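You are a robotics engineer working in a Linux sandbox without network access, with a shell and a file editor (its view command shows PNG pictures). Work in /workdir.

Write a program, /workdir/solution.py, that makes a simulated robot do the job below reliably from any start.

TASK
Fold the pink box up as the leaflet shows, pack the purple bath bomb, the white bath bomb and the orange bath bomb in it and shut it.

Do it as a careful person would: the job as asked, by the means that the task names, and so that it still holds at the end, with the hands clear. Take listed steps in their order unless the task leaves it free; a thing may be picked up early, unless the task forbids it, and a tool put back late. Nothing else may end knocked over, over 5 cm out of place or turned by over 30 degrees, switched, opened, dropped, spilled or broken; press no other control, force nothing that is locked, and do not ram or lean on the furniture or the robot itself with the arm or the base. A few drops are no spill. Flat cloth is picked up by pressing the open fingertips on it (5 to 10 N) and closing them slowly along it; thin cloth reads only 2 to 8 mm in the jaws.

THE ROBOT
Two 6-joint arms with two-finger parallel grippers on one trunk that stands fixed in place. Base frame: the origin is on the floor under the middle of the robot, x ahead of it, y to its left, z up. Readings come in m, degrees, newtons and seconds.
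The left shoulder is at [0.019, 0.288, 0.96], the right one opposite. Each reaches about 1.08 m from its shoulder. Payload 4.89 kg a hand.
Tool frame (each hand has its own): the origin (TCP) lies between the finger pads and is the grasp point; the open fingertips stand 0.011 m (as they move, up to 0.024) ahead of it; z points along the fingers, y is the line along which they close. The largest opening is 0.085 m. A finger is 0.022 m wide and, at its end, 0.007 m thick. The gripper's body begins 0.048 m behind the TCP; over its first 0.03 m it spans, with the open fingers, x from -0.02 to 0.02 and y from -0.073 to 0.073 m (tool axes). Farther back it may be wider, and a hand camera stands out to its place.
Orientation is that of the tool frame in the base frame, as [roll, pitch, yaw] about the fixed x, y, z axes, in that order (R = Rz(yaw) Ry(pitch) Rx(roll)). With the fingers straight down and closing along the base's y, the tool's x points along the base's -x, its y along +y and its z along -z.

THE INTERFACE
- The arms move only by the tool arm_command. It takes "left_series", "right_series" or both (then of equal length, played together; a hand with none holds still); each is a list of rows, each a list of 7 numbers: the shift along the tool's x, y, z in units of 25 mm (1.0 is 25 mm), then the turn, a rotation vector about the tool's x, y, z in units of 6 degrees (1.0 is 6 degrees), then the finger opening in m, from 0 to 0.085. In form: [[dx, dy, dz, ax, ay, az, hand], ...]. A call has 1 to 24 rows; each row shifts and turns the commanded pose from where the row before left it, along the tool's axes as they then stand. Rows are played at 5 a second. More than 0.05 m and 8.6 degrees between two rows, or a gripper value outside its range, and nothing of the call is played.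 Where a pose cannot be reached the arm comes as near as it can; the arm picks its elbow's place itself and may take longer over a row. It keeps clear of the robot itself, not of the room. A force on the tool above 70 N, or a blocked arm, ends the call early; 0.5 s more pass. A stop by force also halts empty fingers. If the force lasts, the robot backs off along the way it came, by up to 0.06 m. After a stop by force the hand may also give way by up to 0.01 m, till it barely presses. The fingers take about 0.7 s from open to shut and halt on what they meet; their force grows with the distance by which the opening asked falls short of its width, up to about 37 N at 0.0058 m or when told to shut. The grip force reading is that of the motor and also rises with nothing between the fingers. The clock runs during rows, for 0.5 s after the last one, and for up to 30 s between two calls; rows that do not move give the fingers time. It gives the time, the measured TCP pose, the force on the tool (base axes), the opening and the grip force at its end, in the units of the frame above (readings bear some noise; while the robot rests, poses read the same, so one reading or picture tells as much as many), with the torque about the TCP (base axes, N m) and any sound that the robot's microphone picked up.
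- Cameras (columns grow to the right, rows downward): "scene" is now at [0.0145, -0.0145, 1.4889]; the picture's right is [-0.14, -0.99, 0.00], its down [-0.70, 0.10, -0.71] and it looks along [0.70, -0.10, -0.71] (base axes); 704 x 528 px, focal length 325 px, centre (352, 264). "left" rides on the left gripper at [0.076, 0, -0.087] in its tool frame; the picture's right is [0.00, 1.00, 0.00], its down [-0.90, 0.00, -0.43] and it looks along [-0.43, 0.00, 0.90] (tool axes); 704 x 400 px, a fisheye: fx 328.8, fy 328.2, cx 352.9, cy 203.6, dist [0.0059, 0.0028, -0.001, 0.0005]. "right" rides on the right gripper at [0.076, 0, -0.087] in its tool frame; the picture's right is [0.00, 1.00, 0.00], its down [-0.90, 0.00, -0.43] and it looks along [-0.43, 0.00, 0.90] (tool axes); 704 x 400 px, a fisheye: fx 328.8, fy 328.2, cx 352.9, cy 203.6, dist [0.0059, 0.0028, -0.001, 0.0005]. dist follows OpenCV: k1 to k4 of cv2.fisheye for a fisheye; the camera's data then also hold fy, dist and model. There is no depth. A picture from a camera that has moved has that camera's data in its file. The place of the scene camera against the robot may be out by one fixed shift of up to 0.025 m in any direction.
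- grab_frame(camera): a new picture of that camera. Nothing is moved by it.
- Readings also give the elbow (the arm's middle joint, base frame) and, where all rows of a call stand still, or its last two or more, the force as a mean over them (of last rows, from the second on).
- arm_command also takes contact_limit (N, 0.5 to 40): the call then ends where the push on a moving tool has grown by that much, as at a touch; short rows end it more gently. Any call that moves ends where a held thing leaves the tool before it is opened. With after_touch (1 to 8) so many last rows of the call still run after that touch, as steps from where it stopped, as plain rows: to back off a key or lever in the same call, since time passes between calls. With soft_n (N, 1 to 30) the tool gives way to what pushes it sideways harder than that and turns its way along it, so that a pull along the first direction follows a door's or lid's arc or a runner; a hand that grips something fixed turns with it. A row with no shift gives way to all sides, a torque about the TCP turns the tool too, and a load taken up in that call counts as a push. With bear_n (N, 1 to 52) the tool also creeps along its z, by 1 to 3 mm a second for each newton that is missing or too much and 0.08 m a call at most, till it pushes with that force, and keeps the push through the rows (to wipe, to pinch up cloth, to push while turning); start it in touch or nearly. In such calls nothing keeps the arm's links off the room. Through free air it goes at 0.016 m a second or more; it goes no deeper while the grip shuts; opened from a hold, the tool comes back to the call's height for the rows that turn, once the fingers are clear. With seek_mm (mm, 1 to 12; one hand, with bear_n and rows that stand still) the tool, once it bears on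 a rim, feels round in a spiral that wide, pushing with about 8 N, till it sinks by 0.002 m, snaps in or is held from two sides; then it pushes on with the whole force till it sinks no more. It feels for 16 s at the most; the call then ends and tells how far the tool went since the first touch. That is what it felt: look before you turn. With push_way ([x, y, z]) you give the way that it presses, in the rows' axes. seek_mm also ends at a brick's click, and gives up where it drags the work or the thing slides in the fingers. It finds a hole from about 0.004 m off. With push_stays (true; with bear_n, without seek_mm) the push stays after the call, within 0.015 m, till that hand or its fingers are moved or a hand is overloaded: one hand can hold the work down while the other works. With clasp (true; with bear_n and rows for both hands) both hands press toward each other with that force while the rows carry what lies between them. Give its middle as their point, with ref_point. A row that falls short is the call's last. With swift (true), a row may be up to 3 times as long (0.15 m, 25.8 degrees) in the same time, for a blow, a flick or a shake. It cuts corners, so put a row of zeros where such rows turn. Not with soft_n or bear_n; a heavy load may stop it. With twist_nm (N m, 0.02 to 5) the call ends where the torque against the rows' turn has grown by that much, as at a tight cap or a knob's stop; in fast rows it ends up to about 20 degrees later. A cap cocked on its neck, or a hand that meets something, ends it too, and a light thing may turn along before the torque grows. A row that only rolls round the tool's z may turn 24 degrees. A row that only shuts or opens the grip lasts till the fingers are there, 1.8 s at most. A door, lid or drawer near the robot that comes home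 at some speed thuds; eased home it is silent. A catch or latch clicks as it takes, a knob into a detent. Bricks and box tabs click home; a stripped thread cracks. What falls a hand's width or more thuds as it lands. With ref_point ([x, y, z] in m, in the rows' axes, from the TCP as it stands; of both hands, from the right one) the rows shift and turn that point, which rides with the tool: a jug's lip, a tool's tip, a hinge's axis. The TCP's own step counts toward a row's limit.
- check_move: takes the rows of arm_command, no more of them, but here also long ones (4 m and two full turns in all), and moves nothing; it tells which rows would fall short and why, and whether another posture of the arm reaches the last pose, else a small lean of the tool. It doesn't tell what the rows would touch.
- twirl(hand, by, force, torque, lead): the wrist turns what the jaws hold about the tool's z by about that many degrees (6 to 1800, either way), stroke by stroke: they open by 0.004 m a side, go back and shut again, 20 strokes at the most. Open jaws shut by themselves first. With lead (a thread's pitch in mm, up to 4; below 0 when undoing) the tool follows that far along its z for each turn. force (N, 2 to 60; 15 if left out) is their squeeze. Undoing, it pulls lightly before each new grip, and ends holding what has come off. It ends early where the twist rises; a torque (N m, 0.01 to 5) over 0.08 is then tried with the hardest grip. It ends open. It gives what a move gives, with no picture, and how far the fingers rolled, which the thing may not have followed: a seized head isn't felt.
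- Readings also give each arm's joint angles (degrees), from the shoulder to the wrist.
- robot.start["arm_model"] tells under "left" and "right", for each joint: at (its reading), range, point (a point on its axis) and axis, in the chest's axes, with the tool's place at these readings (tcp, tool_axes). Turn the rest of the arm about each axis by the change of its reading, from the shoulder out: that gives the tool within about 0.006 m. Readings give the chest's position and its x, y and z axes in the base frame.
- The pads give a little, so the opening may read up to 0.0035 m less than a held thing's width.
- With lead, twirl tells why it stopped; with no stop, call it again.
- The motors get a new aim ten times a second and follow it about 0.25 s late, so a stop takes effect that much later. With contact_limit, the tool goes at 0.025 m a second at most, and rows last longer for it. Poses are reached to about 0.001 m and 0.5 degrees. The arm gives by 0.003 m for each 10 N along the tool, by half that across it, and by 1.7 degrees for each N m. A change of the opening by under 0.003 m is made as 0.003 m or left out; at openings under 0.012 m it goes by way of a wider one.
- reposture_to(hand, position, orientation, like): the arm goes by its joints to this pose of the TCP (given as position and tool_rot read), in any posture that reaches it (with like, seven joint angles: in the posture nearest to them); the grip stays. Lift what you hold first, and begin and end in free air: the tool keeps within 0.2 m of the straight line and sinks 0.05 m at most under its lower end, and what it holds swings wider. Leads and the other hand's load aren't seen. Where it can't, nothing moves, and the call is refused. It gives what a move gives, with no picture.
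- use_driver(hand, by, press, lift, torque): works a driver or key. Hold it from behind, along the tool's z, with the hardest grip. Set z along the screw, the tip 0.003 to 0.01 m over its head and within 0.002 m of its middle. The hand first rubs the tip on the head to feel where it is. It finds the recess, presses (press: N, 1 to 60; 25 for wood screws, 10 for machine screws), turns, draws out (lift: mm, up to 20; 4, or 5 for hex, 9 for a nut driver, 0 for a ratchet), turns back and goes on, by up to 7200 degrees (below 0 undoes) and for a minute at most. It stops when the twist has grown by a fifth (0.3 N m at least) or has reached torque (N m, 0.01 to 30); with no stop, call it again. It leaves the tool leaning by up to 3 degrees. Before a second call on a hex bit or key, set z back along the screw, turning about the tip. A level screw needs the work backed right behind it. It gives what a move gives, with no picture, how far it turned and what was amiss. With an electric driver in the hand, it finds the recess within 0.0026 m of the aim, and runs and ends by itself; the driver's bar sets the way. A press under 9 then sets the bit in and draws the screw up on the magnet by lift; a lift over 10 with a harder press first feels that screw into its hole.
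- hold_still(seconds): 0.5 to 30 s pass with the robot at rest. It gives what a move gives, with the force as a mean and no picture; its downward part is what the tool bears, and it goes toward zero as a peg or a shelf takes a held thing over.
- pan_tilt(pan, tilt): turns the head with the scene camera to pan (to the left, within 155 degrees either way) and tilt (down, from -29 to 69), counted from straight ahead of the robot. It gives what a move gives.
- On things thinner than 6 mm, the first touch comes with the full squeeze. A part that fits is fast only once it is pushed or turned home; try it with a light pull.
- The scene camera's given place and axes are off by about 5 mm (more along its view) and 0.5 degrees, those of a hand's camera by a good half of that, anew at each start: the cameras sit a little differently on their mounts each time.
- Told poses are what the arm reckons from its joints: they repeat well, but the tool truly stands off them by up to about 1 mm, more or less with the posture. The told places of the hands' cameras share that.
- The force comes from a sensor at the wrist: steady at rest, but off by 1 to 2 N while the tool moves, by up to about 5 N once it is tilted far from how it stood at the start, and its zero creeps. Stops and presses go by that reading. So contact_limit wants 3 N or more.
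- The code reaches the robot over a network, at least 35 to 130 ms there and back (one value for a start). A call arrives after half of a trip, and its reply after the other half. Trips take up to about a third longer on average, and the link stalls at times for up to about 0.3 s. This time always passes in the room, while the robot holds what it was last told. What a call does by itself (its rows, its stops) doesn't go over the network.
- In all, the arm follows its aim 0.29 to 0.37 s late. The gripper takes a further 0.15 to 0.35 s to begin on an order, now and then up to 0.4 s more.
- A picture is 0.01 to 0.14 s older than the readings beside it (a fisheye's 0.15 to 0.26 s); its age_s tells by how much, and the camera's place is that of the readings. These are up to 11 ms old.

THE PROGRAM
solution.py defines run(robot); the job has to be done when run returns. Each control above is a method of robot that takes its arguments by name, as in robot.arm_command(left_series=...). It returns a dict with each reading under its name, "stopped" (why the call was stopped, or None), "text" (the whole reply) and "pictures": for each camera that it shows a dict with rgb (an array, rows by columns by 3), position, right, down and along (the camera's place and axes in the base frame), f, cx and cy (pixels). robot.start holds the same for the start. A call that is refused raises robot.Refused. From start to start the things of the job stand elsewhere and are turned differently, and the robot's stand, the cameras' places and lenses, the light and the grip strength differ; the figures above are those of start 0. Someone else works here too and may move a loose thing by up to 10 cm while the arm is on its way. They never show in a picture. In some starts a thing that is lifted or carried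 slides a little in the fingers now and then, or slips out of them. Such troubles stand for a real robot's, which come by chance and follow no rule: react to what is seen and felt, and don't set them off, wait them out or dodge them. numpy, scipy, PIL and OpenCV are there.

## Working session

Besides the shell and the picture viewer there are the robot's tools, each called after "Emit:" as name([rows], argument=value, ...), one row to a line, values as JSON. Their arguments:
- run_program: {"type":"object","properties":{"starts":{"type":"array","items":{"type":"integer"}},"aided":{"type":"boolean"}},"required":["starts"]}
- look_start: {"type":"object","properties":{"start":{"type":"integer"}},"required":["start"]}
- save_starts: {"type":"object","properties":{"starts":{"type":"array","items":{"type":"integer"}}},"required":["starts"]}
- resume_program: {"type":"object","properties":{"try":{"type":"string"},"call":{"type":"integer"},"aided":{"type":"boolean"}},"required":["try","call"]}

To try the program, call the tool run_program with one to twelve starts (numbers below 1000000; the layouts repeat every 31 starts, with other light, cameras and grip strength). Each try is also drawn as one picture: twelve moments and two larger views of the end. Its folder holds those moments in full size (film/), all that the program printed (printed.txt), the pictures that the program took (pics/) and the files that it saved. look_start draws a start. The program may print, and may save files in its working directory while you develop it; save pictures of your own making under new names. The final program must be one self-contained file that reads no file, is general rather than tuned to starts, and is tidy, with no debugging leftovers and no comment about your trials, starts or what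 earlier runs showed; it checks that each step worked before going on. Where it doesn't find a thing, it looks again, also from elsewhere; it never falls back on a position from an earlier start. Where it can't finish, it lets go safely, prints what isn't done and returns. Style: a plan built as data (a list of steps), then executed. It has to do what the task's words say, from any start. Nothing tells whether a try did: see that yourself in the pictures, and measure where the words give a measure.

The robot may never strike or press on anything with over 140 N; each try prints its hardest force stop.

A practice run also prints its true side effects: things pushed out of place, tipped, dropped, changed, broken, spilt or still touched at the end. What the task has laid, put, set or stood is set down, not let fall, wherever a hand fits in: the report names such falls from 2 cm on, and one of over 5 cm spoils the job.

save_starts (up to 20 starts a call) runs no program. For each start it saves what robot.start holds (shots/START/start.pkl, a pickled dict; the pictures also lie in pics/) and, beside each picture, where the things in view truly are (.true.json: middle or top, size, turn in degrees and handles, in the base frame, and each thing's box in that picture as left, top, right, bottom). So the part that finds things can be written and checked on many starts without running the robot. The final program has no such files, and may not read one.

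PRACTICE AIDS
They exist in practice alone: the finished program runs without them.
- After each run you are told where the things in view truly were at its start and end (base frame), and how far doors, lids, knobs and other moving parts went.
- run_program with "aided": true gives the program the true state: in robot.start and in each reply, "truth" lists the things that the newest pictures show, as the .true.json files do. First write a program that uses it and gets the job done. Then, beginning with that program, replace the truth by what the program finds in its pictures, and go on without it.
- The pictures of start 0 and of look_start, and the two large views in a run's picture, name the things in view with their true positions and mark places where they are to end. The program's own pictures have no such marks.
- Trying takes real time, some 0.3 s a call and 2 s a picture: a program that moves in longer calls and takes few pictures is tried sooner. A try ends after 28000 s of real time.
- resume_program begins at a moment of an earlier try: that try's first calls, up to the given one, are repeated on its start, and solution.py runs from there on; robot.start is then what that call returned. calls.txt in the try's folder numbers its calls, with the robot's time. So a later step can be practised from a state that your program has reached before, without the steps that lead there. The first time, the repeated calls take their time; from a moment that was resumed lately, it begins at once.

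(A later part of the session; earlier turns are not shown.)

View /workdir/runs/069_start31017/film.png

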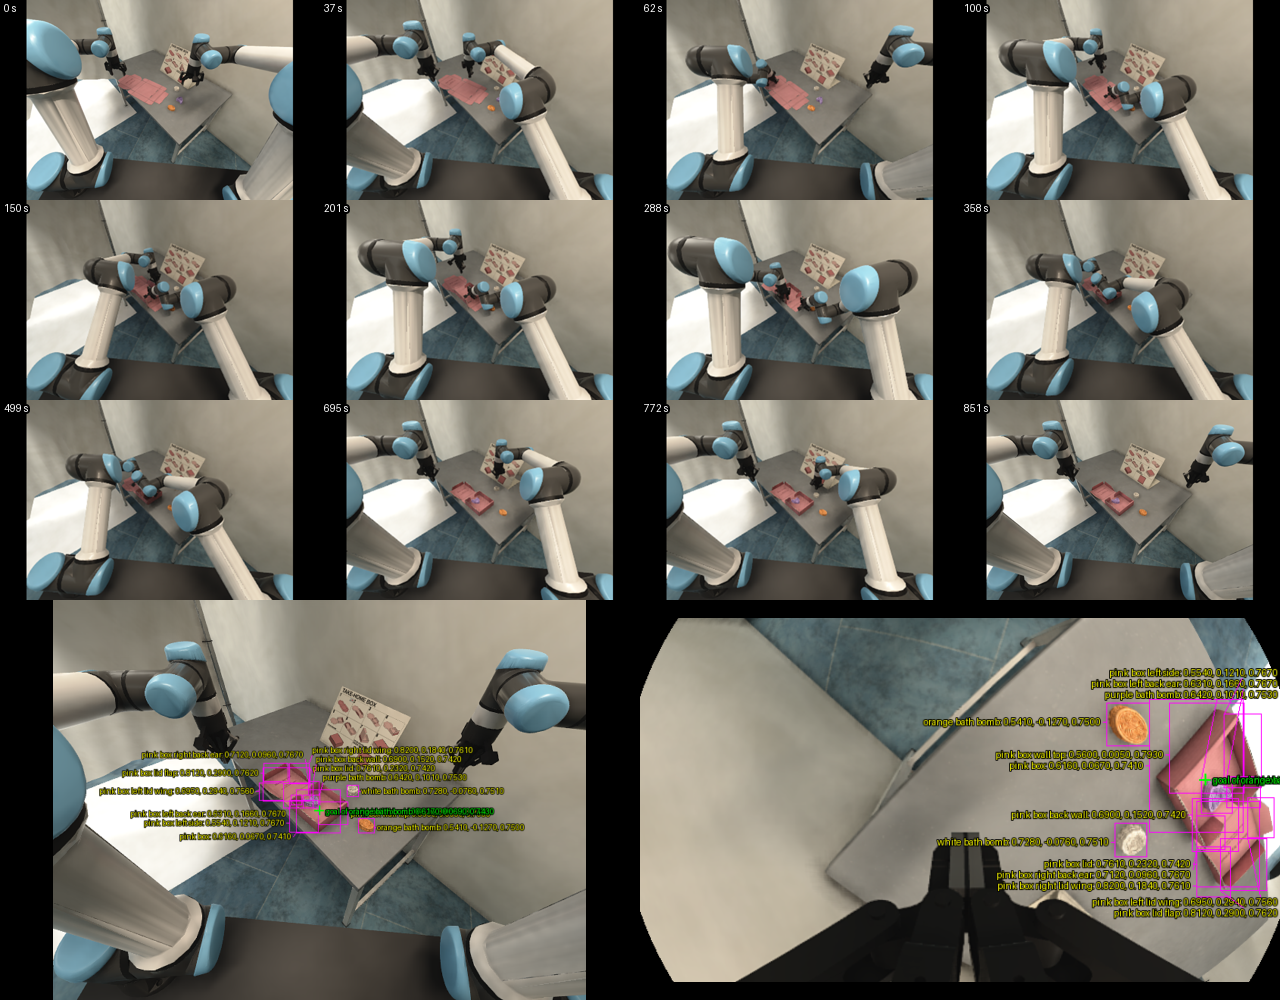

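```bash
cd /workdir && ls runs/069_start31017/pics | tr '\n' ' ' && cat runs/069_start31017/printed.txt && sed -n 300,410p runs/069_start31017/calls.txt | cut -c1-160
```

```text
000_left.json 000_left.png 000_right.json 000_right.png 000_scene.json 000_scene.png 002_scene.json 002_scene.png 004_left.json 004_left.png 007_left.json 007_left.png 011_left.json 011_left.png 019_right.json 019_right.png 021_right.json 021_right.png 024_right.json 024_right.png 026_scene.json 026_scene.png 027_scene.json 027_scene.png 038_left.json 038_left.png 051_left.json 051_left.png 061_left.json 061_left.png 078_left.json 078_left.png 094_left.json 094_left.png 105_left.json 105_left.png 115_left.json 115_left.png 124_left.json 124_left.png 134_left.json 134_left.png 143_left.json 143_left.png 154_right.json 154_right.png 162_right.json 162_right.png 184_right.json 184_right.png 202_right.json 202_right.png 219_right.json 219_right.png 238_right.json 238_right.png 242_right.json 242_right.png 259_left.json 259_left.png 267_left.json 267_left.png 279_left.json 279_left.png 293_left.json 293_left.png 306_left.json 306_left.png 310_right.json 310_right.png 315_right.json 315_right.png 321_right.json 321_right.png 324_right.json 324_right.png 330_right.json 330_right.png 338_right.json 338_right.png 340_right.json 340_right.png 347_right.json 347_right.png 355_right.json 355_right.png 357_right.json 357_right.png 364_scene.json 364_scene.png 366_left.json 366_left.png 369_right.json 369_right.png 375_right.json 375_right.png 383_right.json 383_right.png 386_right.json 386_right.png 392_right.json 392_right.png 400_right.json 400_right.png While trying to roll the front wall over and lock it: the front wall did not lock.
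While trying to roll the front wall over and lock it: the front wall did not lock.
While trying to roll the front wall over and lock it: the front wall did not lock.
While trying to pack the white bath bomb: the white bath bomb does not lie in the box.
While trying to pack the white bath bomb: the white bath bomb does not lie in the box.
While trying to pack the white bath bomb: the fingers missed the white bath bomb.
While trying to pack the white bath bomb: the white bath bomb does not lie in the box.
While trying to pack the white bath bomb: the white bath bomb does not lie in the box.
Giving up. Not done: pack the white bath bomb, pack the orange bath bomb, make sure that all three lie in the box, prise up the lid, shut the lid.
300 742.8 s arm_command
301 742.8 s grab_frame
302 744.4 s arm_command
303 747.0 s arm_command
304 751.0 s arm_command
305 754.7 s arm_command
306 756.5 s arm_command
307 757.8 s arm_command
308 760.6 s arm_command
309 760.7 s grab_frame
310 764.3 s arm_command
311 764.3 s grab_frame
312 767.4 s arm_command
313 769.3 s arm_command
314 771.9 s arm_command
315 774.2 s arm_command
316 777.4 s arm_command
317 777.5 s grab_frame
318 781.4 s arm_command
319 781.5 s grab_frame
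320 784.3 s arm_command
321 787.4 s arm_command
322 787.5 s grab_frame
323 789.1 s arm_command
324 791.0 s arm_command
325 793.0 s arm_command
326 795.0 s arm_command
327 797.6 s arm_command
328 797.7 s grab_frame
329 799.3 s arm_command
330 801.9 s arm_command
331 804.8 s arm_command
332 808.7 s arm_command
333 810.5 s arm_command
334 811.8 s arm_command
335 815.3 s arm_command
336 815.3 s grab_frame
337 818.8 s arm_command
338 818.9 s grab_frame
339 820.9 s arm_command
340 822.8 s arm_command
341 825.0 s arm_command
342 827.7 s arm_command
343 830.4 s arm_command
344 830.4 s grab_frame
345 832.0 s arm_command
346 834.6 s arm_command
347 837.5 s arm_command
348 841.4 s arm_command
349 843.3 s arm_command
350 844.5 s arm_command
351 847.4 s arm_command
352 847.4 s grab_frame
353 851.0 s arm_command
```

```bash
cd /workdir && cat src/f_job.py
```

```text
# ------------------------------------------------------------------------------------- the job

BERTHS = {"purple": ((0.045, -0.02), 0), "white": ((0.0, 0.056), 90), "orange": ((-0.045, -0.02), 0)}   # spot and turn
CAMERA_SPREADS = {"scene": [0.015] * 3 + [0.5] * 3 + [0.01], **dict.fromkeys(HANDS, [0.003] * 3 + [0.3] * 3 + [0.01])}
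LOCKED = {"front wall": 89.5, "wall top": 82.0, "inner wall": 97.0}
SPRUNG = [{"front wall": float(angle), "wall top": 30.0, "inner wall": 72.0} for angle in range(40, 80, 5)]
LID_IN = [{"back wall": 90.0, "lid": float(lid), "near wing": 88.0} for lid in range(57, 96, 3)]
LID_OUT = [{"back wall": float(wall), "lid": float(lid), "near wing": 54.0}
           for wall in range(0, 80, 8) for lid in range(8, 50, 8)]
LEANS = (0, 15, -15, 28, -30, -38, -45)   # of the tool, to grip a bath bomb that is hard to get at
RAISED = 27                         # from above, a panel up to this angle looks much like a flat one
FITS = 0.03                         # the misfit up to which a picture agrees with the model


class Job:
    def __init__(self, robot):
        self.robot, self.arms, self.stages = robot, Arms(robot), stages()
        self.state = dict.fromkeys([*PLACE, *PANELS, *(key for camera in CAMERA_SPREADS for key in mount(camera))], 0.0)
        self.rest_height = max(self.arms.tip(hand)[2] for hand in HANDS) + 0.04
        self.shapes = [{}]   # the sets of panel angles between which the next look has to decide
        self.table, self.held, self.anchor, self.carrying = None, None, None, None
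        self.bombs, self.packed, self.deeper = {}, [], dict.fromkeys(PANELS, 0.0)

    @property
    def box(self):
        return frame_of(self.state)

    def loose(self):
        return [colour for colour in self.bombs if colour not in self.packed]

    def bombs_with(self, state):
        """The bath bombs as they stand with the box in this state: what is packed goes along with it."""
        old, new = self.box, frame_of(state)
        return {colour: Bomb(*(new.point(old.local(points)) for points in bomb[:2]), True)
                if colour in self.packed else bomb for colour, bomb in self.bombs.items()}

    def adopt(self, state):
        self.bombs, self.state = self.bombs_with(state), state

    # ---- moving

    def move(self, hand, ways, step=0.04, **options):
        return self.arms.move(hand, [self.box.way(way) for way in ways], step, **options)

    def clear_height(self):
        """A height of the fingertips that clears the box as it now stands."""
        return self.state["z"] + max(CLEAR, rim_points(self.state)[:, 2].max() + 0.025)

    def travel(self, hand, way):
        self.arms.travel({hand: self.box.way(way)}, self.clear_height())

    def lower(self, hand, way):
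        """Lowers a hand to this way, feeling over the last stretch for anything under it."""
        self.travel(hand, (way[0] + Z * 0.027, *way[1:]))
        if self.move(hand, [way], contact_limit=8):
            raise Trouble("something is under the fingers")

    def park(self, *hands):
        rests = {hand: (np.array([0.56, 0.36 * SIDE[hand], self.rest_height]), DOWN, 0.0) for hand in hands}
        away = {hand: way for hand, way in rests.items() if np.linalg.norm(self.arms.way(hand)[0] - way[0]) > 0.02}
        if away:
            self.arms.travel(away, self.clear_height())

    def press(self, ways, force):
        """Presses the shut fingertips of one or both hands down at these ways of the base frame."""
        arms = self.arms

        def raised(height):
            return {hand: (tip + Z * height, tool, gap) for hand, (tip, tool, gap) in ways.items()}

        lowest = min(tip[2] for tip, _, _ in ways.values())
        arms.travel(raised(self.state["z"] + 0.075 - lowest), self.clear_height())
        if arms.play({hand: [way] for hand, way in raised(0.005).items()}, contact_limit=8):
            raise Trouble("something is under the fingers")
        idle = {hand: arms.force(hand) for hand in ways}
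        arms.play({hand: [way] for hand, way in raised(-force * GIVE).items()}, 0.005)
        eased = {}
        for hand in ways:
            tip, tool, gap = arms.way(hand)
            felt = arms.force(hand) - idle[hand]
            eased[hand] = [(tip + np.clip((felt - force * Z) * (0.0003, 0.0003, GIVE), -0.006, 0.006), tool, gap)]
        arms.play(eased, 0.005)
        if any((arms.force(hand) - idle[hand])[2] < 0.5 * force for hand in ways):
            raise Trouble("the fingers found nothing to press on")

    def release(self):
        """Takes the holding hand off the box."""
        if self.held:
            hand, self.held = self.held.hand, None
            self.arms.shift(hand, Z * 0.03, 0.015)

    def hold(self, hold):
        """Has one hand hold the box down, and makes sure that it does so at the right spot."""
        if self.held is hold and np.linalg.norm(self.box.point(hold.way[0]) - self.arms.tip(hold.hand)) < 0.012:
            return
        if self.held:
            self.park(OTHER[self.held.hand])
        self.release()
        self.park(OTHER[hold.hand])
        before = self.box
        self.press({hold.hand: self.box.way(hold.way)}, hold.force)
        self.held = hold
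        self.look()
        if before.distance(self.box) > 0.012:
            raise Trouble("the box has moved")

    def follow_holder(self):
        """Moves the box's place along with the fingers that hold it."""
        old, self.anchor = self.anchor, self.arms.tip(self.held.hand)
        self.adopt({**self.state, **dict(zip("xy", self.box.origin + self.anchor - old))})

    def withdraw(self):
        """Puts back what is carried and takes both hands clear, the working hand first."""
        if self.carrying:
            self.set_down()
        hands = (OTHER[self.held.hand], self.held.hand) if self.held else HANDS
        self.held = None
        for hand in hands:
            self.park(hand)

    # ---- looking

    def picture(self, camera):
        reply = self.robot.grab_frame(camera=camera)
        spheres = np.vstack([arm_spheres(self.robot.start["arm_model"][hand], self.arms.last, hand) for hand in HANDS])
        return Picture(camera, reply["pictures"][camera], np.array([self.state[key] for key in mount(camera)]), spheres)

    def view(self, hand, target, azimuth, distance, gap=0.0):
        way = gaze(hand, target, azimuth, distance, gap)
        self.arms.play({hand: self.arms.route(hand, way, self.clear_height()) + [way] * 2}, 0.045)
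        self.arms.sync(hand)
        return self.picture(hand)

    def without_bombs(self, picture, state):
        hidden = [(*bomb.middle + Z * 0.011, 0.042) for bomb in self.bombs_with(state).values()]
        return picture.without(hidden + ([(*self.arms.tip("right"), 0.045)] if self.carrying else []))

    def rough_state(self, picture, loose):
        """The box in the best of the shapes that it may have, near its known place or, if `loose`, farther off."""
        picture = self.without_bombs(picture, self.state)
        state = best_shape(picture, self.state, self.shapes)
        if loose:
            state = best_shape(picture, find_moved(picture, state), self.shapes)
        return best_shape(picture, fit([picture], state, dict(x=0.01, y=0.01, yaw=2), (4, 4, 4)), self.shapes)

    def see_box(self, picture, loose=False):
        """Fits the box to a picture. Tells whether it fits."""
        state = self.rough_state(picture, loose)
        picture = self.without_bombs(picture, state)
        spreads = {name: 10 if name in self.shapes[0] else 2 for name in PANELS if abs(state[name]) > 5}
        state = fit([picture], state, dict(spreads, x=0.01, y=0.01, yaw=2), (2, 2, 1, 1))
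        if misfit(picture, state) > FITS:
            return False
        self.adopt(state)
        self.shapes, self.anchor = [{}], self.held and self.arms.tip(self.held.hand)
        return True

    def look(self, hand="right", y=0.02):
        """Measures where the box stands and what shape it has, with the hand that does not hold it."""
        if self.held:
            hand, y = OTHER[self.held.hand], self.held.view
        distance = max(0.29, self.clear_height() - self.state["z"] + 0.115)
        for turn, farther in ((0, 0.0), (0, 0.02), (-30 * SIDE[hand], 0.04)):
            picture = self.view(hand, self.box.point((0, y, 0.01)), self.box.yaw + turn, distance + farther)
            if self.see_box(picture) or self.see_box(picture, loose=True):
                self.see_bombs(picture, self.loose())
                return picture
        raise Trouble("the box does not look as it should")

    def overview(self):
        """With the hands parked, finds the box again in the head's picture. Names the loose bath bombs it shows."""
        picture = self.picture("scene")

        def doubt(state):
            return misfit(self.without_bombs(picture, state), state)

        if doubt(self.state) > FITS / 3:
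            self.adopt(min([self.state, self.rough_state(picture, False), self.rough_state(picture, True)], key=doubt))
        return [colour for colour in BERTHS if colour not in self.packed and self.search(picture, colour)]

    def search(self, picture, colour):
        """Looks for a bath bomb all over the table. Tells whether the picture shows it."""
        bomb = see_bomb(picture, colour, self.box.origin, 0.65, self.table.holds)
        if bomb:
            self.bombs[colour] = bomb
        return bool(bomb)

    def recover(self):
        """After a trouble: takes the hands clear and finds everything anew."""
        self.withdraw()
        if self.table:
            self.overview()
            self.look("left", 0.05)

    def feel_height(self):
        """Measures the height of the table by a touch of the left hand on the blank."""
        point = self.box.point((0, 0.04, CARD))
        tip, tool, gap = resting(point, reaching("left", point))
        self.arms.travel({"left": (tip + Z * 0.03, tool, gap)}, self.clear_height())
        if not self.arms.shift("left", Z * -0.06, contact_limit=5):
            raise Trouble("the fingers did not meet the blank")
        self.arms.shift("left", Z * -0.003)
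        self.state["z"] += self.arms.tip("left")[2] - tip[2]

    def survey(self):
        """Finds the blank, measures the cameras against it, then finds the table and the bath bombs."""
        self.park(*HANDS)
        pan, tilt = self.robot.start["head pan, tilt"]
        for aside, down in ((25, 0), (-25, 0), (0, 15), (0, -15), (0, 0)):
            found = find_blank(self.picture("scene"), self.state)
            if found:
                break
            self.arms.last = self.robot.pan_tilt(pan=pan + aside, tilt=min(tilt + down, 69))
        else:
            raise Trouble("no flat pink blank is in sight")
        self.state, pictures = found, []
        for hand, spots in (("left", (0.1, 0.22, 0.0)), ("right", (0.0, -0.12, -0.04))):
            for y, turn, distance in zip(spots, (0, 75, -75), (0.36, 0.27, 0.3)):
                target = self.box.point((0, y, 0))
                pictures.append(self.view(hand, target, bearing(target - SHOULDER[hand]) + turn * SIDE[hand], distance))
                if len(pictures) == 1:
                    self.state = fit(pictures, self.state, dict(x=0.1, y=0.1, z=0.03, yaw=15), (8,) * 6 + (4, 4, 2))
            if hand == "left":
                self.feel_height()
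            self.park(hand)
        pictures.append(self.picture("scene"))
        spreads = dict(x=0.02, y=0.02, yaw=3)
        for camera, spread in CAMERA_SPREADS.items():
            spreads.update(zip(mount(camera), spread))
        told = {key: value if key in PLACE else 0.0 for key, value in self.state.items()}
        state = fit(pictures, self.state, spreads, (8, 4, 4, 2, 2, 1, 1, 1), told)
        if max(misfit(picture, state) for picture in pictures) > FITS / 3:
            raise Trouble("the pictures of the blank do not agree")
        self.state = state
        pictures[-1].offset = np.array([state[key] for key in mount("scene")])
        self.table = Table(pictures[-1], self.box)
        self.overview()

    # ---- placing the box

    def place(self, name):
        """Sees to it that the box stands where the hands reach all that this stage needs."""
        works = list(self.stages.values())[list(self.stages).index(name):]

        def spare(place):
            return margins(works[0], self.table, place.origin[None], place.yaw)[0]

        def depth(colour, place):
            return crowding(works[0], self.state, place.origin[None], place.yaw, self.bombs[colour].middle[None]).max()

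        def suits(least):
            return spare(self.box) > least and all(depth(colour, self.box) < 0.012 for colour in self.loose())

        if suits(0.0 if self.held else 0.008):
            return
        goal = best_place(works, self.table, self.box, self.state, [self.bombs[colour] for colour in self.loose()])
        for colour in self.loose():
            if depth(colour, goal) > 0.012:
                self.withdraw()
                self.set_aside(colour, goal)
        lead = 1.0   # the blank slips under the fingers, so they have to go farther than it
        for _ in range(6):
            start = self.box
            if goal.distance(start) < 0.012 or suits(0.015):
                return
            self.withdraw()
            if self.state["front wall"] > 84:
                self.drag(goal)
            else:
                self.slide(start.toward(goal, lead))
                lead = min(1.5, lead * start.distance(goal) / max(start.distance(self.box), 0.001))
            self.park("right")
            self.look("left", 0.08)
        raise Trouble("the box does not slide along")

    def drag(self, goal):
        """Takes the box by its near side and draws it along the table to its goal."""
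        start, grip = self.box, wall_grip(0.036, 0.0)
        self.lower("right", wall_grip(0.036, 0.028))
        self.move("right", [grip] * 6)
        count = int(start.distance(goal) / 0.015) + 2
        self.arms.move("right", [start.toward(goal, share).way(grip) for share in np.linspace(0, 1, count + 1)[1:]])
        self.adopt({**self.state, **dict(zip(PLACE, (*goal.origin, goal.yaw)))})
        self.move("right", [wall_grip(0.036, 0.028)] * 5 + [wall_grip(CLEAR, 0.028)], 0.015)

    def slide(self, goal):
        """Slides the blank to its goal under the fingertips of both hands."""
        front = (-0.02, -0.112, CARD) if self.state["front wall"] < 10 else (0.02, 0, CARD)
        start, ways = self.box, {}
        for hand, point in (("left", (-0.01, 0.19, CARD)), ("right", front)):
            ways[hand] = resting(start.point(point), reaching(hand, start.point(point)))
        self.press(ways, 10)
        count = int(start.distance(goal) / 0.025) + 2
        for hand in HANDS:
            tip, tool, gap = self.arms.way(hand)
            way = start.local(tip), start.axes.T @ tool, gap
            ways[hand] = [start.toward(goal, share).way(way) for share in np.linspace(0, 1, count + 1)[1:]]
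< truncated lines 299-337 >
...      loaded = self.arms.force(crease.hand)
        self.move(crease.hand, crease.back_off()[:1], 0.02)
        self.follow_holder()
        return np.linalg.norm(loaded - self.arms.force(crease.hand)) > 4

    def fold(self, name, stage_name, peak, least):
        """Bends a panel over to `peak`, from where it has to spring back no farther than to `least`."""
        crease, peak = CREASES[name], min(peak + self.deeper[name], 175)
        self.place(stage_name)
        self.hold(crease.hold)
        self.shapes = swing(name, 125)
        if self.state[name] > RAISED:
            self.travel(crease.hand, crease.at(crease.length + 0.008, CLEAR))
        elif self.prise(crease):
            self.move(crease.hand, crease.back_off()[1:], 0.02)
        else:
            self.look()
            raise Retry(f"the {name} slipped off the finger")
        self.move(crease.hand, crease.bend(peak))
        if peak > 125:
            self.arms.wait(10)
        self.move(crease.hand, crease.unbend(peak), 0.02)
        self.state[name] = least + 4.0
        self.state.update({ear: -14.0 for ear in EARS if PANELS[ear].parent == name})
        self.look()
        if self.state[name] < least:
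            self.deeper[name] += (least + 1 - self.state[name]) / 0.6 if self.state[name] > RAISED else 0
            raise Retry(f"the {name} stands at only {self.state[name]:.0f} degrees")

    def fold_ear(self, name):
        self.place("tray")
        self.hold(HOLD_FLOOR if "back" in name else HOLD_INNER_WALL)
        self.shapes = [{name: -14.0}, *swing(name, 110)]
        sweep, squeeze, leave = ear_stroke(name, 0.02 - self.deeper[name])
        self.lower("left", sweep[0])
        if self.move("left", sweep[1:8], 0.005, contact_limit=14):
            raise Trouble(f"the {name} is stuck")
        self.move("left", sweep[8:], 0.008)
        self.move("left", squeeze + leave, 0.015)
        self.state[name] = 85.0
        self.look()
        if self.state[name] < 76:
            self.deeper[name] = min(self.deeper[name] + 0.003 * (self.state[name] > 50), 0.009)
            raise Retry(f"the {name} stands at only {self.state[name]:.0f} degrees")

    def prise_open(self, name, stage_name, rest):
        """Leaves a panel standing off the table at about `rest`, so that a finger fits under it."""
        self.place(stage_name)
        self.hold(CREASES[name].hold)
        self.shapes = swing(name, 60)
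        if self.state[name] < 0.6 * rest and self.prise(CREASES[name]):
            self.state[name], self.shapes = rest, [{}]
        self.look()
        if self.state[name] < 0.6 * rest:
            raise Retry(f"the {name} did not come up")

    def lock_front(self):
        """Raises the front wall and rolls the inner wall over the ears till its tabs click into the floor."""
        self.place("tray")
        self.hold(HOLD_TRAY)
        if self.state["front wall"] < 20 and self.state["inner wall"] < 13:
            self.prise_open("inner wall", "tray", 22.0)
        if self.state["front wall"] < 84:
            under, over = front_stroke_again() if self.state["front wall"] > 20 else front_stroke()
            self.shapes = [LOCKED, *SPRUNG, {name: self.state[name] for name in LOCKED}]
            self.travel("right", under[0])
            self.move("right", under[1:], 0.012)
            self.move("right", over, 0.008)
            self.move("right", [front_jaws(-0.07, 0.028), front_jaws(-0.079, 0.026)], 0.003)
            self.arms.sounds = ""
            for deeper in (0.0, 0.003, 0.006):
                if self.arms.sounds.count("click") < 2:
                    self.move("right", front_press(deeper), 0.003)
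            self.move("right", [front_jaws(-0.072, 0.028), front_jaws(-0.05, 0.04)], 0.008)
            self.state.update(LOCKED, **{name: 89.0 for name in PANELS if "side" in name or "front ear" in name})
            self.look()
        if self.state["front wall"] < 84:
            raise Retry("the front wall did not lock")

    def tuck_lid(self):
        """Raises the back wall and the lid and leads the wings into the box."""
        if self.state["back wall"] + self.state["lid"] < 5.5:
            self.prise_open("lid", "lid", 9.0)
        under, up, tuck, enter, free = lid_stroke()
        self.travel("left", under[0])
        self.state.update({"back wall": 40.0, "lid": 25.0})   # where they spring to if the stroke is cut short
        self.shapes = LID_IN + LID_OUT
        self.move("left", under[1:])
        self.move("left", up + tuck, 0.015)
        self.move("left", enter, 0.008)
        self.move("left", free, 0.01)
        self.state.update(LID_IN[5])

    def shut(self):
        """Tucks the lid in, unless its wings are in the box already, and presses it home."""
        if self.state["back wall"] < 80:
            self.place("lid")
            self.hold(HOLD_WALL)
        if self.state["back wall"] < 80:
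            self.tuck_lid()
        else:
            self.travel("left", on_lid(90, self.state["lid"] - 8, 0.135, 0))
        if self.held:
            self.release()
            self.arms.shift("right", self.box.axes @ (0, -0.12, 0.03), 0.02)
        self.move("left", [on_lid(90, lid, 0.135, 0) for lid in (82, 88, 92, 94)], 0.005)
        self.arms.wait(10)
        self.move("left", [on_lid(90, 85, 0.135, 0)], 0.005)
        self.state["lid"], self.shapes = 90.0, LID_IN + LID_OUT
        self.park("right")
        self.look("left", -0.05)
        if self.state["lid"] < 86:
            raise Retry("the lid does not stay shut")

    # ---- packing

    def find(self, colour):
        """Looks at a bath bomb from close above, and for it from farther off if it is not there."""
        for attempt in range(5):
            if colour in self.bombs:
                near = self.bombs[colour].middle
                out = bearing(near - SHOULDER["right"])
                picture = self.view("right", near, out + 40 * (attempt // 2) * (-1) ** attempt, 0.23)
                if colour in self.see_bombs(picture, {colour, *self.loose()}):
                    if self.bombs[colour].whole and np.linalg.norm(self.bombs[colour].middle - near) < 0.04:
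                        return self.bombs[colour]
                    continue
            self.park(*HANDS)
            if colour not in self.overview():
                target = self.box.point((0.02, -0.03 - 0.1 * attempt, 0))
                self.search(self.view("right", target, self.box.yaw, 0.36), colour)
        raise Trouble(f"the {colour} bath bomb is not to be found")

    def see_bombs(self, picture, colours):
        """Takes over those of these bath bombs that a hand's picture shows near where they were, and names them."""
        seen = []
        for colour in colours:
            known = self.bombs[colour]
            near = np.array([*known.middle[:2], self.state["z"] + CARD * in_tray(self.box, known.middle)])
            steep = unit(picture.pose()[0] - near)[2] > 0.6
            if steep and picture.sample(picture.open_view, known.outline[None]).min() > 0.5:
                bomb = see_bomb(picture, colour, near, 0.14, self.table.holds)
                if bomb and (bomb.whole or np.linalg.norm(bomb.middle - near) > 0.04):
                    self.bombs[colour] = bomb
                    seen.append(colour)
        return seen

    def relief(self, but, margin):
        return Relief(self.state, [bomb for colour, bomb in self.bombs.items() if colour != but], margin)

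    def grip_for(self, colour, leans, most_slant):
        for margin in (0.005, 0.002):
            grip = choose_grip(self.bombs[colour], self.table, self.relief(colour, margin), leans, most_slant)
            if grip:
                return grip
        return None

    def pick(self, colour, grip):
        arms, way = self.arms, grip_way(grip, grip.width + JAW_PLAY)
        arms.travel({"right": (way[0] + Z * 0.03, *way[1:])}, self.clear_height() - 0.015)
        if arms.move("right", [way], contact_limit=5):
            raise Trouble(f"the fingers met something over the {colour} bath bomb")
        arms.move("right", [grip_way(grip, 0.0)] * 5)
        if arms.gap("right") < 0.7 * grip.width:
            arms.move("right", [way] * 4)
            raise Trouble(f"the fingers missed the {colour} bath bomb")
        self.carrying = colour, grip

    def gripping(self):
        return self.arms.gap("right") > 0.012

    def carry(self, goal):
        """Takes the gripped bath bomb to a spot over its goal, clear of all that lies between."""
        colour, (tip, tool, gap) = self.carrying[0], grip_way(goal, 0.0)
        path = np.linspace(self.arms.tip("right"), tip, 100)
        low = self.state["z"] + BOMB_HEIGHT + CARD
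        heights = np.maximum(self.relief(colour, 0.06).at(path), low)
        stays_low = max(path[0, 2], heights[:20].max()) <= low < heights.max()
        legs = [(np.argmax(heights > low) - 1, low)] if stays_low else []
        for end, height in legs + [(-1, heights.max())]:
            point = np.array([*path[end, :2], height + 0.014 + tip[2] - goal.middle[2]])
            self.arms.move("right", self.arms.route("right", (point, tool, gap), point[2]), 0.025)
            if not self.gripping():
                raise Trouble(f"the {colour} bath bomb slipped out")

    def touch_down(self):
        """Lowers the gripped bath bomb till it meets something. Tells whether that is the table or the box's floor."""
        self.arms.shift("right", Z * (self.state["z"] - self.arms.way("right")[0][2] - 0.006), contact_limit=4)
        return self.arms.tip("right")[2] < self.state["z"] + BOMB_HEIGHT

    def set_down(self, goal=None):
        """Stands the gripped bath bomb at the goal under it or, failing that, where it came from. Lets go of it."""
        arms, (colour, grip) = self.arms, self.carrying
        if self.gripping():
            if not (goal and self.touch_down()):
                goal = grip
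                self.carry(goal)
                self.touch_down()
            self.bombs[colour] = carried(self.bombs[colour], grip, goal)
            (place, tool, _), gap = arms.aim["right"], min(max(arms.gap("right"), grip.width - 0.005) + 0.009, OPEN)
            arms.move("right", [(place + tool[:, 2] * finger_reach(gap), tool, gap)] * 4)
        self.carrying = None
        arms.shift("right", Z * 0.03, 0.015)

    def set_aside(self, colour, box_goal):
        """Moves a bath bomb to a free spot within easy reach, out of the way of the box."""
        self.park("left")
        bomb = self.find(colour)
        grip = self.grip_for(colour, LEANS, 35)
        if not grip:
            raise Trouble(f"the fingers have no room round the {colour} bath bomb")
        spots = level_grid(self.box.origin, 0.6, 0.02).reshape(-1, 3)
        spots = spots[(self.table.inside(spots) > 0.07) & (self.table.room(spots) > 0.14)]
        spots = spots[wrist_state("right", spots, DOWN, 0.05)[0] > 0.05]
        for place in (self.box, box_goal):
            spots = spots[place.local(spots)[:, 1] < rim_points(self.state)[:, 1].min() - 0.11]
        others = [other.middle for name, other in self.bombs.items() if name != colour]
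        spots = sorted(spots, key=lambda spot: np.linalg.norm(spot - bomb.middle)
                       + sum(10 * max(0.11 - np.linalg.norm(spot - other), 0) for other in others))
        turn = grip.azimuth - bearing(bomb.middle - SHOULDER["right"])
        goals = (grip._replace(middle=spot, azimuth=bearing(spot - SHOULDER["right"]) + turn) for spot in spots)
        goal = choose_goal(bomb, grip, goals, self.table, self.relief(colour, 0.006))
        if not goal:
            raise Trouble(f"there is no free spot for the {colour} bath bomb")
        self.pick(colour, grip)
        self.carry(goal)
        self.set_down(goal)

    def berth(self, colour, grip):
        """The goal nearest to the spot and turn meant for it at which the gripped bath bomb fits into the box."""
        bomb, box, (spot, turn) = self.bombs[colour], self.box, BERTHS[colour]
        points = sorted(level_grid(Z * CARD, 0.06, 0.003).reshape(-1, 3), key=lambda p: np.linalg.norm(p[:2] - spot))
        for margin, beside in ((0.005, True), (0.003, True), (0.004, False)):
            relief = self.relief(colour, margin) if beside else Relief(self.state, [], margin)
            goals = (grip._replace(middle=box.point(point), azimuth=box.yaw + azimuth)
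                     for azimuth in (turn, 90 - turn) for point in points)
            goal = choose_goal(bomb, grip, (goal for goal in goals if in_tray(box, carried(bomb, grip, goal).outline)),
                               self.table, relief)
            if goal:
                return goal
        raise Trouble(f"the {colour} bath bomb finds no room in the box")

    def bring(self, goal):
        """Carries the gripped bath bomb over its goal in the box, following the box if that moves. Gives the goal."""
        self.carry(goal)
        for _ in range(3):
            before, picture = self.box, self.picture("right")
            if not self.see_box(picture):
                self.look()
            goal = goal._replace(middle=self.box.point(before.local(goal.middle)),
                                 azimuth=goal.azimuth + self.box.yaw - before.yaw)
            self.carry(goal)
            if before.distance(self.box) < 0.006:
                return goal
        raise Trouble("the box does not stay in its place")

    def lies_in_box(self, colour):
        return colour in self.bombs and in_tray(self.box, self.bombs[colour].outline, 0.005)

    def put_in(self, colour):
        """Takes a bath bomb from where it is and stands it on the floor of the box."""
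        self.place("pack")
        if self.held:
            self.withdraw()
        self.park("left")
        self.find(colour)
        grip = self.grip_for(colour, (0,), 20)
        if not grip:
            self.set_aside(colour, self.box)
            self.find(colour)
            grip = self.grip_for(colour, (0,), 35)
        if not grip:
            raise Trouble(f"the fingers have no room round the {colour} bath bomb")
        goal = self.berth(colour, grip)
        self.pick(colour, grip)
        self.set_down(self.bring(goal))

    def pack(self, colour):
        """Puts a bath bomb in, unless it has dropped into the box where the fingers cannot get at it."""
        if not self.lies_in_box(colour) or self.grip_for(colour, LEANS, 35):
            self.put_in(colour)
        self.see_bombs(self.look(), self.packed)
        if not self.lies_in_box(colour):
            raise Retry(f"the {colour} bath bomb does not lie in the box")
        self.packed.append(colour)

    def check_packing(self):
        """Looks into the box once more and packs again what does not lie in it."""
        self.see_bombs(self.look(), self.packed)
        self.packed = [colour for colour in self.packed if self.lies_in_box(colour)]
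        for colour in self.loose():
            self.pack(colour)
```

```bash
cd /workdir && python3 -c "
from PIL import Image
d='runs/069_start31017/pics/'
names=['310_right','315_right','321_right','324_right','330_right','338_right']
ims=[Image.open(d+n+'.png').convert('RGB') for n in names]
W,H=704,400
m=Image.new('RGB',(W*2,H*3))
for i,im in enumerate(ims): m.paste(im,((i%2)*W,(i//2)*H))
m.save('v/m.png')
"
```

```text
(no output)
```

View /workdir/v/m.png

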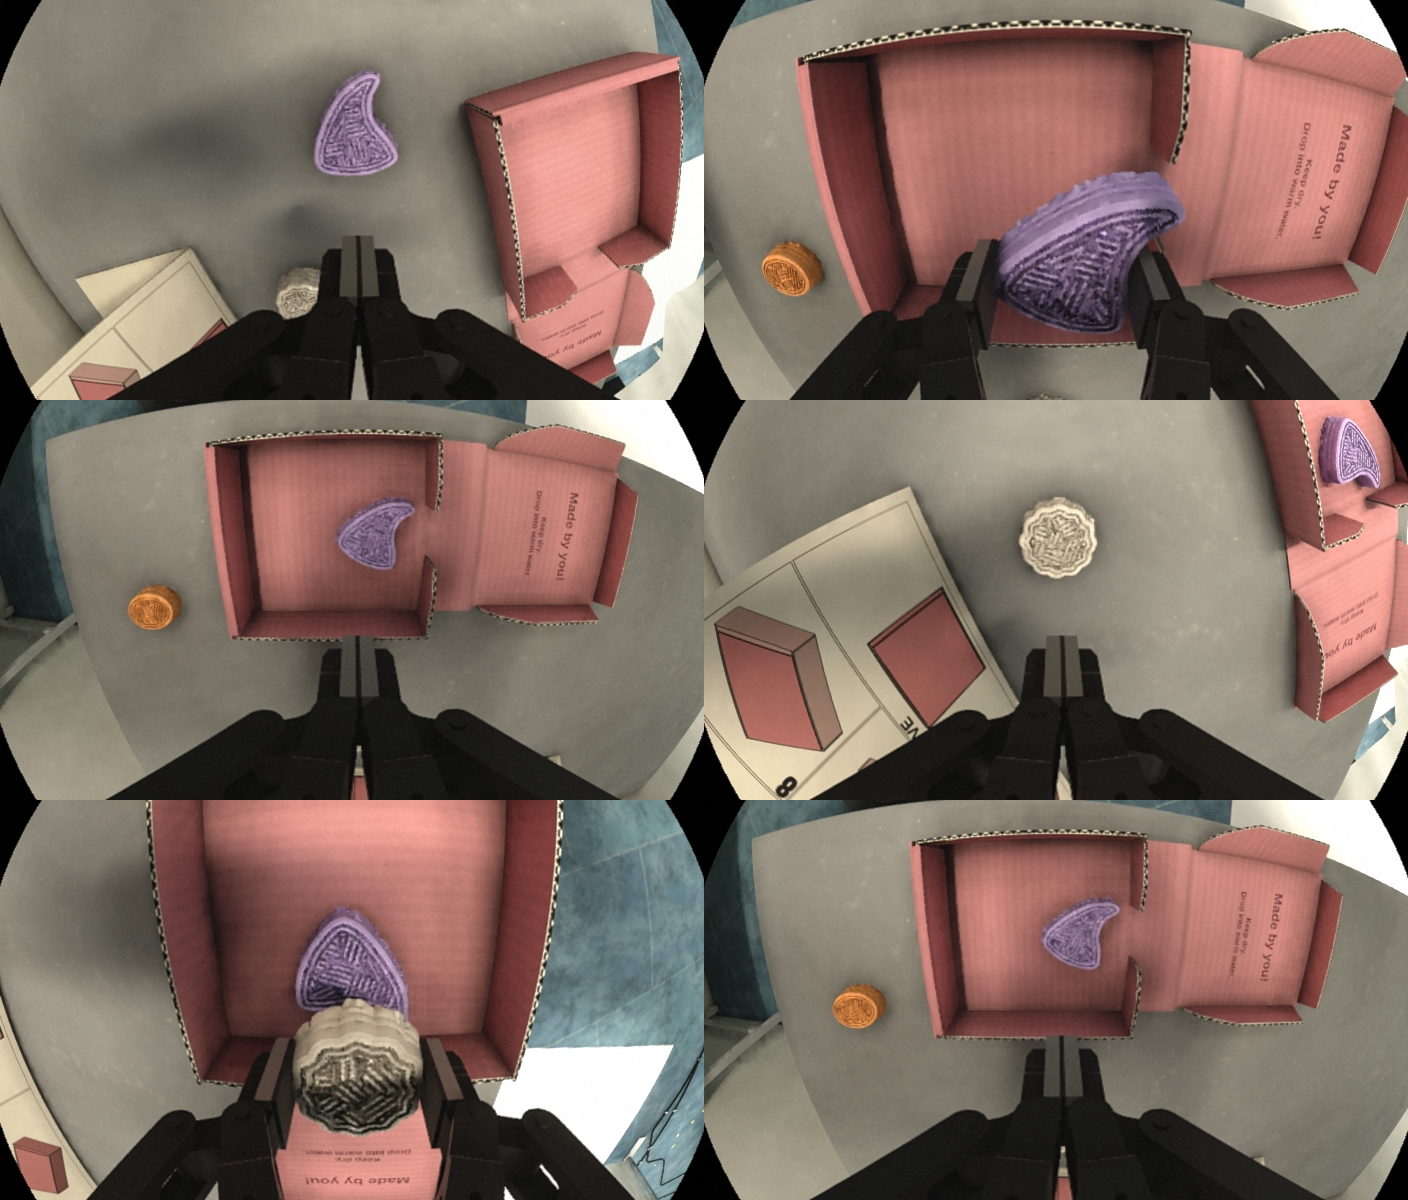

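```bash
cd /workdir && cat src/e_places.py
```

```text
# --------------------------------------------------------------- where the box has to stand

Stage = namedtuple("Stage", "ways rests")   # the ways of each hand; the points that need the table under them
FLOOR_CORNERS = [(sx * 0.0815, sy * 0.0865, 0) for sx in (-1, 1) for sy in (-1, 1)]
EARS = [f"{where} {end} ear" for end in ("back", "front") for where in ("far", "near")]


def stage(creases=(), holds=(), left=(), right=(), rests=()):
    ways = {"left": list(left), "right": list(right)}
    for name in creases:
        ways[CREASES[name].hand] += CREASES[name].key_ways()
    holds = [*holds, *(CREASES[name].hold for name in creases)]
    for hold in holds:
        ways[hold.hand] += [hold.way, (hold.way[0] + Z * CLEAR, *hold.way[1:])]
    return Stage(ways, np.array([*FLOOR_CORNERS, *rests, *(hold.way[0] for hold in holds)]))


def stages():
    ear_ways = [way for name in EARS for way in ear_stroke(name, 0.02)[0][::2]]
    ear_ways += [(tip + Z * 0.077, tool, gap) for tip, tool, gap in (ear_stroke(name, 0.02)[0][0] for name in EARS)]
    packing = [(np.array([x, y, z]), DOWN, 0.05) for x, y in ((0.04, -0.01), (0, 0.052)) for z in (0.005, 0.07)]
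    lid_ways = [way for part in lid_stroke() for way in part[::3]]
    return {
        "tray": stage(("near side", "far side", "inner wall"), [HOLD_INNER_WALL], ear_ways,
                      [way for part in (*front_stroke(), front_press(0)) for way in part[::2]], [(-0.05, -0.2, 0)]),
        "wings": stage(("near wing", "far wing", "flap"), rests=[(-0.06, 0.31, 0), (-0.06, 0.14, 0)]),
        "pack": stage(right=packing),
        "lid": stage(("lid",), left=lid_ways, rests=[(-0.05, 0.33, 0)]),
    }


def rim_points(angles):
    """Points along the edges of all panels, in the box frame."""
    return np.vstack([RIMS[name][0] @ axes.T + origin for name, (axes, origin) in panel_poses(angles).items()])


def margins(work, table, origins, yaw):
    """The least that is to spare for this work, in reach, table and room, with the box at these origins."""
    turn, spare = rot(Z, yaw), []
    for hand, ways in work.ways.items():
        if ways:
            tips, tools, gaps = (np.array(part) for part in zip(*ways))
            tips = origins[:, None] + tips @ turn.T
            reach, roll = wrist_state(hand, tips, turn @ tools, gaps)
            spare += [reach.min(1) - 0.012, (168 - np.abs(roll).max(1)) / 500, table.room(tips).min(1) - 0.09]
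    spare.append(table.inside(origins[:, None] + work.rests @ turn.T).min(1) - 0.008)
    return np.min(spare, 0)


def crowding(work, angles, origins, yaw, points):
    """How deep these points, taken as bath bombs, lie in the way of the box or of the fingers that work on it."""
    low = [tip for ways in work.ways.values() for tip, _, _ in ways if tip[2] < 0.035]
    local = (points[None] - origins[:, None]) @ rot(Z, yaw)
    outline = rim_points(angles)
    beside = np.maximum(outline.min(0) - local, local - outline.max(0))[..., :2].max(-1)
    fingers = np.linalg.norm((local[:, :, None] - low)[..., :2], axis=-1).min(-1)
    return np.maximum(np.maximum(0.05 - beside, 0.07 - fingers), 0)


def best_place(works, table, box, angles, bombs):
    """The place for the box that suits the first of these works best, and those after it if it can."""
    best, best_score = box, -np.inf
    origins = level_grid(box.origin, 0.25, 0.01).reshape(-1, 3)
    origins = origins[(table.inside(origins) > 0.08) & (table.frame.local(origins)[:, 0] < 0.24)]
    points = np.array([bomb.middle for bomb in bombs]).reshape(-1, 3)
    for yaw in table.frame.yaw + np.arange(-20, 31, 5):
        score = np.minimum(margins(works[0], table, origins, yaw), 0.02)
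        for later in works[1:]:
            score += 0.2 * np.clip(margins(later, table, origins, yaw), -0.01, 0.015)
        score -= 0.15 * crowding(works[0], angles, origins, yaw, points).sum(1)
        score -= 0.005 * np.linalg.norm(origins - box.origin, axis=1) + 0.0001 * abs(yaw - 0.8 * table.frame.yaw)
        if score.max() > best_score:
            best, best_score = Frame(*origins[np.argmax(score)], yaw), score.max()
    return best


def reaching(hand, point):
    """The tool leant toward the shoulder, which lets the arm reach far."""
    return rot(Z, bearing(point - SHOULDER[hand])) @ rot(Y, -25) @ DOWN


def gaze(hand, target, azimuth, distance, gap=0.0):
    """A way from which the hand's camera sees the target, leant toward the shoulder as far as the reach needs."""
    out = bearing(target - SHOULDER[hand])
    for lean in range(0, 55, 5):
        tool = rot(heading(out + 90), -lean) @ rot(Z, azimuth) @ DOWN
        camera = target - distance * tool @ (-sind(13), 0, cosd(13))
        way = camera + tool @ (-0.076, 0, 0.087 + finger_reach(gap)), tool, gap
        if wrist_state(hand, *way)[0] > 0.025:
            break
    return way


# ------------------------------------------------------------------- gripping the bath bombs

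GRIP_HEIGHT, JAW_PLAY = 0.004, 0.011
Grip = namedtuple("Grip", "middle azimuth lean width")   # azimuth: where the tool points when it leans


def grip_way(grip, gap):
    tool = rot(Z, grip.azimuth) @ rot(Y, -grip.lean) @ DOWN
    tip = grip.middle + heading(grip.azimuth) * 0.012 * sind(grip.lean)
    tip = tip + Z * (GRIP_HEIGHT + FINGER_HALF_WIDTH * abs(sind(grip.lean)))
    return tip + tool[:, 2] * (finger_reach(gap) - finger_reach(grip.width)), tool, gap


def gripper_points(way):
    """Points that outline the lower parts of the gripper."""
    tip, tool, gap = way
    rings = [(0.011, gap / 2, 0), (0.011, gap / 2 + 0.007, 0), (0.011, gap / 2 + 0.0125, 0.006),
             (0.011, gap / 2 + 0.0125, 0.02), (0.019, gap / 2 + 0.0125, 0.038), (0.015, gap / 2 + 0.022, 0.042),
             (0.015, gap / 2 + 0.031, 0.042), (0.019, 0.073, 0.07), (0.019, 0.055, 0.07)]
    points = [(i * x, j * y, -back) for x, y, back in rings for i in (-1, 0, 1) for j in (-1, 1)]
    points += [(x, y, -0.1) for x in (-0.056, 0.062, 0.08, 0.098) for y in (-0.025, 0, 0.025)]
    return tip + np.array(points) @ tool.T


class Relief:
    """How high the box and the bath bombs stand, with a margin round them."""

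    CELL, SPAN = 0.001, 0.7

    def __init__(self, state, bombs, margin):
        box = frame_of(state)
        self.corner = box.origin - self.SPAN * (X + Y)
        shapes = [box.point((RIMS[name][0] + Z * CARD / 2) @ axes.T + origin)
                  for name, (axes, origin) in panel_poses(state).items()]
        shapes += [bomb.outline + Z * BOMB_HEIGHT for bomb in bombs]
        self.heights = np.full((int(2 * self.SPAN / self.CELL),) * 2, box.origin[2], np.float32)
        for shape in sorted(shapes, key=lambda shape: shape[:, 2].max()):
            polygon, height = [self.cells(shape)[:, ::-1].copy()], float(shape[:, 2].max())
            cv2.fillPoly(self.heights, polygon, height)
            cv2.polylines(self.heights, polygon, True, height, max(1, int(2 * margin / self.CELL)))

    def cells(self, points):
        cells = np.round((points - self.corner)[..., :2] / self.CELL).astype(np.int32)
        return np.clip(cells, 0, len(self.heights) - 1)

    def at(self, points):
        cells = self.cells(points)
        return self.heights[cells[..., 0], cells[..., 1]]

    def clears(self, points):
        return (points[..., 2] > self.at(points)).all(-1)


def level_grips(bomb):
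    """The ways to close the jaws across a bath bomb, each with how far its faces slant against the pads."""
    for azimuth in range(-90, 90, 10):
        along, closing = heading(azimuth), heading(azimuth + 90)
        u, v = (bomb.outline - bomb.middle) @ along, (bomb.outline - bomb.middle) @ closing
        for aside in (0.0, -0.005, 0.005):
            bands = [v[np.abs(u - aside - shift) < 0.004] for shift in (-0.007, 0, 0.007)]
            if all(len(band) for band in bands):
                high, low = np.array([(band.max(), band.min()) for band in bands]).T
                slant = np.degrees(np.arctan(max(abs(high[2] - high[0]), abs(low[2] - low[0])) / 0.014))
                middle = bomb.middle + along * aside + closing * (high.max() + low.min()) / 2
                yield Grip(middle, azimuth, 0, high.max() - low.min()), slant + 600 * abs(aside)


def workable(way, table, relief):
    reach, roll = wrist_state("right", way[0] + Z * np.array([[0], [0.03]]), *way[1:])
    points = gripper_points(way)
    return reach.min() > 0.012 and abs(roll).max() < 166 and table.room(points).min() > 0.02 and relief.clears(points)


def choose_grip(bomb, table, relief, leans, most_slant):
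    """The steadiest grip on this bath bomb that the right hand can reach without touching anything else."""
    out, choices = bearing(bomb.middle - SHOULDER["right"]), []
    for grip, slant in level_grips(bomb):
        if slant <= most_slant and grip.width < OPEN - JAW_PLAY:
            for lean in leans:
                for azimuth in (grip.azimuth, grip.azimuth + 180):
                    cost = slant + 700 * grip.width + 0.4 * abs(lean) + 0.03 * abs(wrap(azimuth - out))
                    choices.append((cost, grip._replace(azimuth=azimuth, lean=lean)))
    for _, grip in sorted(choices, key=lambda choice: choice[0]):
        if workable(grip_way(grip, grip.width + JAW_PLAY), table, relief):
            return grip
    return None


def carried(bomb, grip, goal):
    """The bath bomb as it stands once the hand has taken it from one grip to the other."""
    turn = rot(Z, goal.azimuth - grip.azimuth)
    return Bomb(*(goal.middle + (points - grip.middle) @ turn.T for points in bomb[:2]), True)


def choose_goal(bomb, grip, goals, table, relief):
    """The first of these grips at which the bath bomb can be set down and let go."""
    for goal in goals:
        if relief.clears(carried(bomb, grip, goal).outline + Z * 0.002):
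            if workable(grip_way(goal, grip.width + 0.007), table, relief):
                return goal
    return None


def in_tray(box, points, slack=0.0):
    """Whether these points lie on the floor of the box, out of the way of the lid's wings and flap."""
    local = box.local(points)
    return bool((np.abs(local[..., :2] - (0, 0.005)) < 0.073 + slack).all())
```

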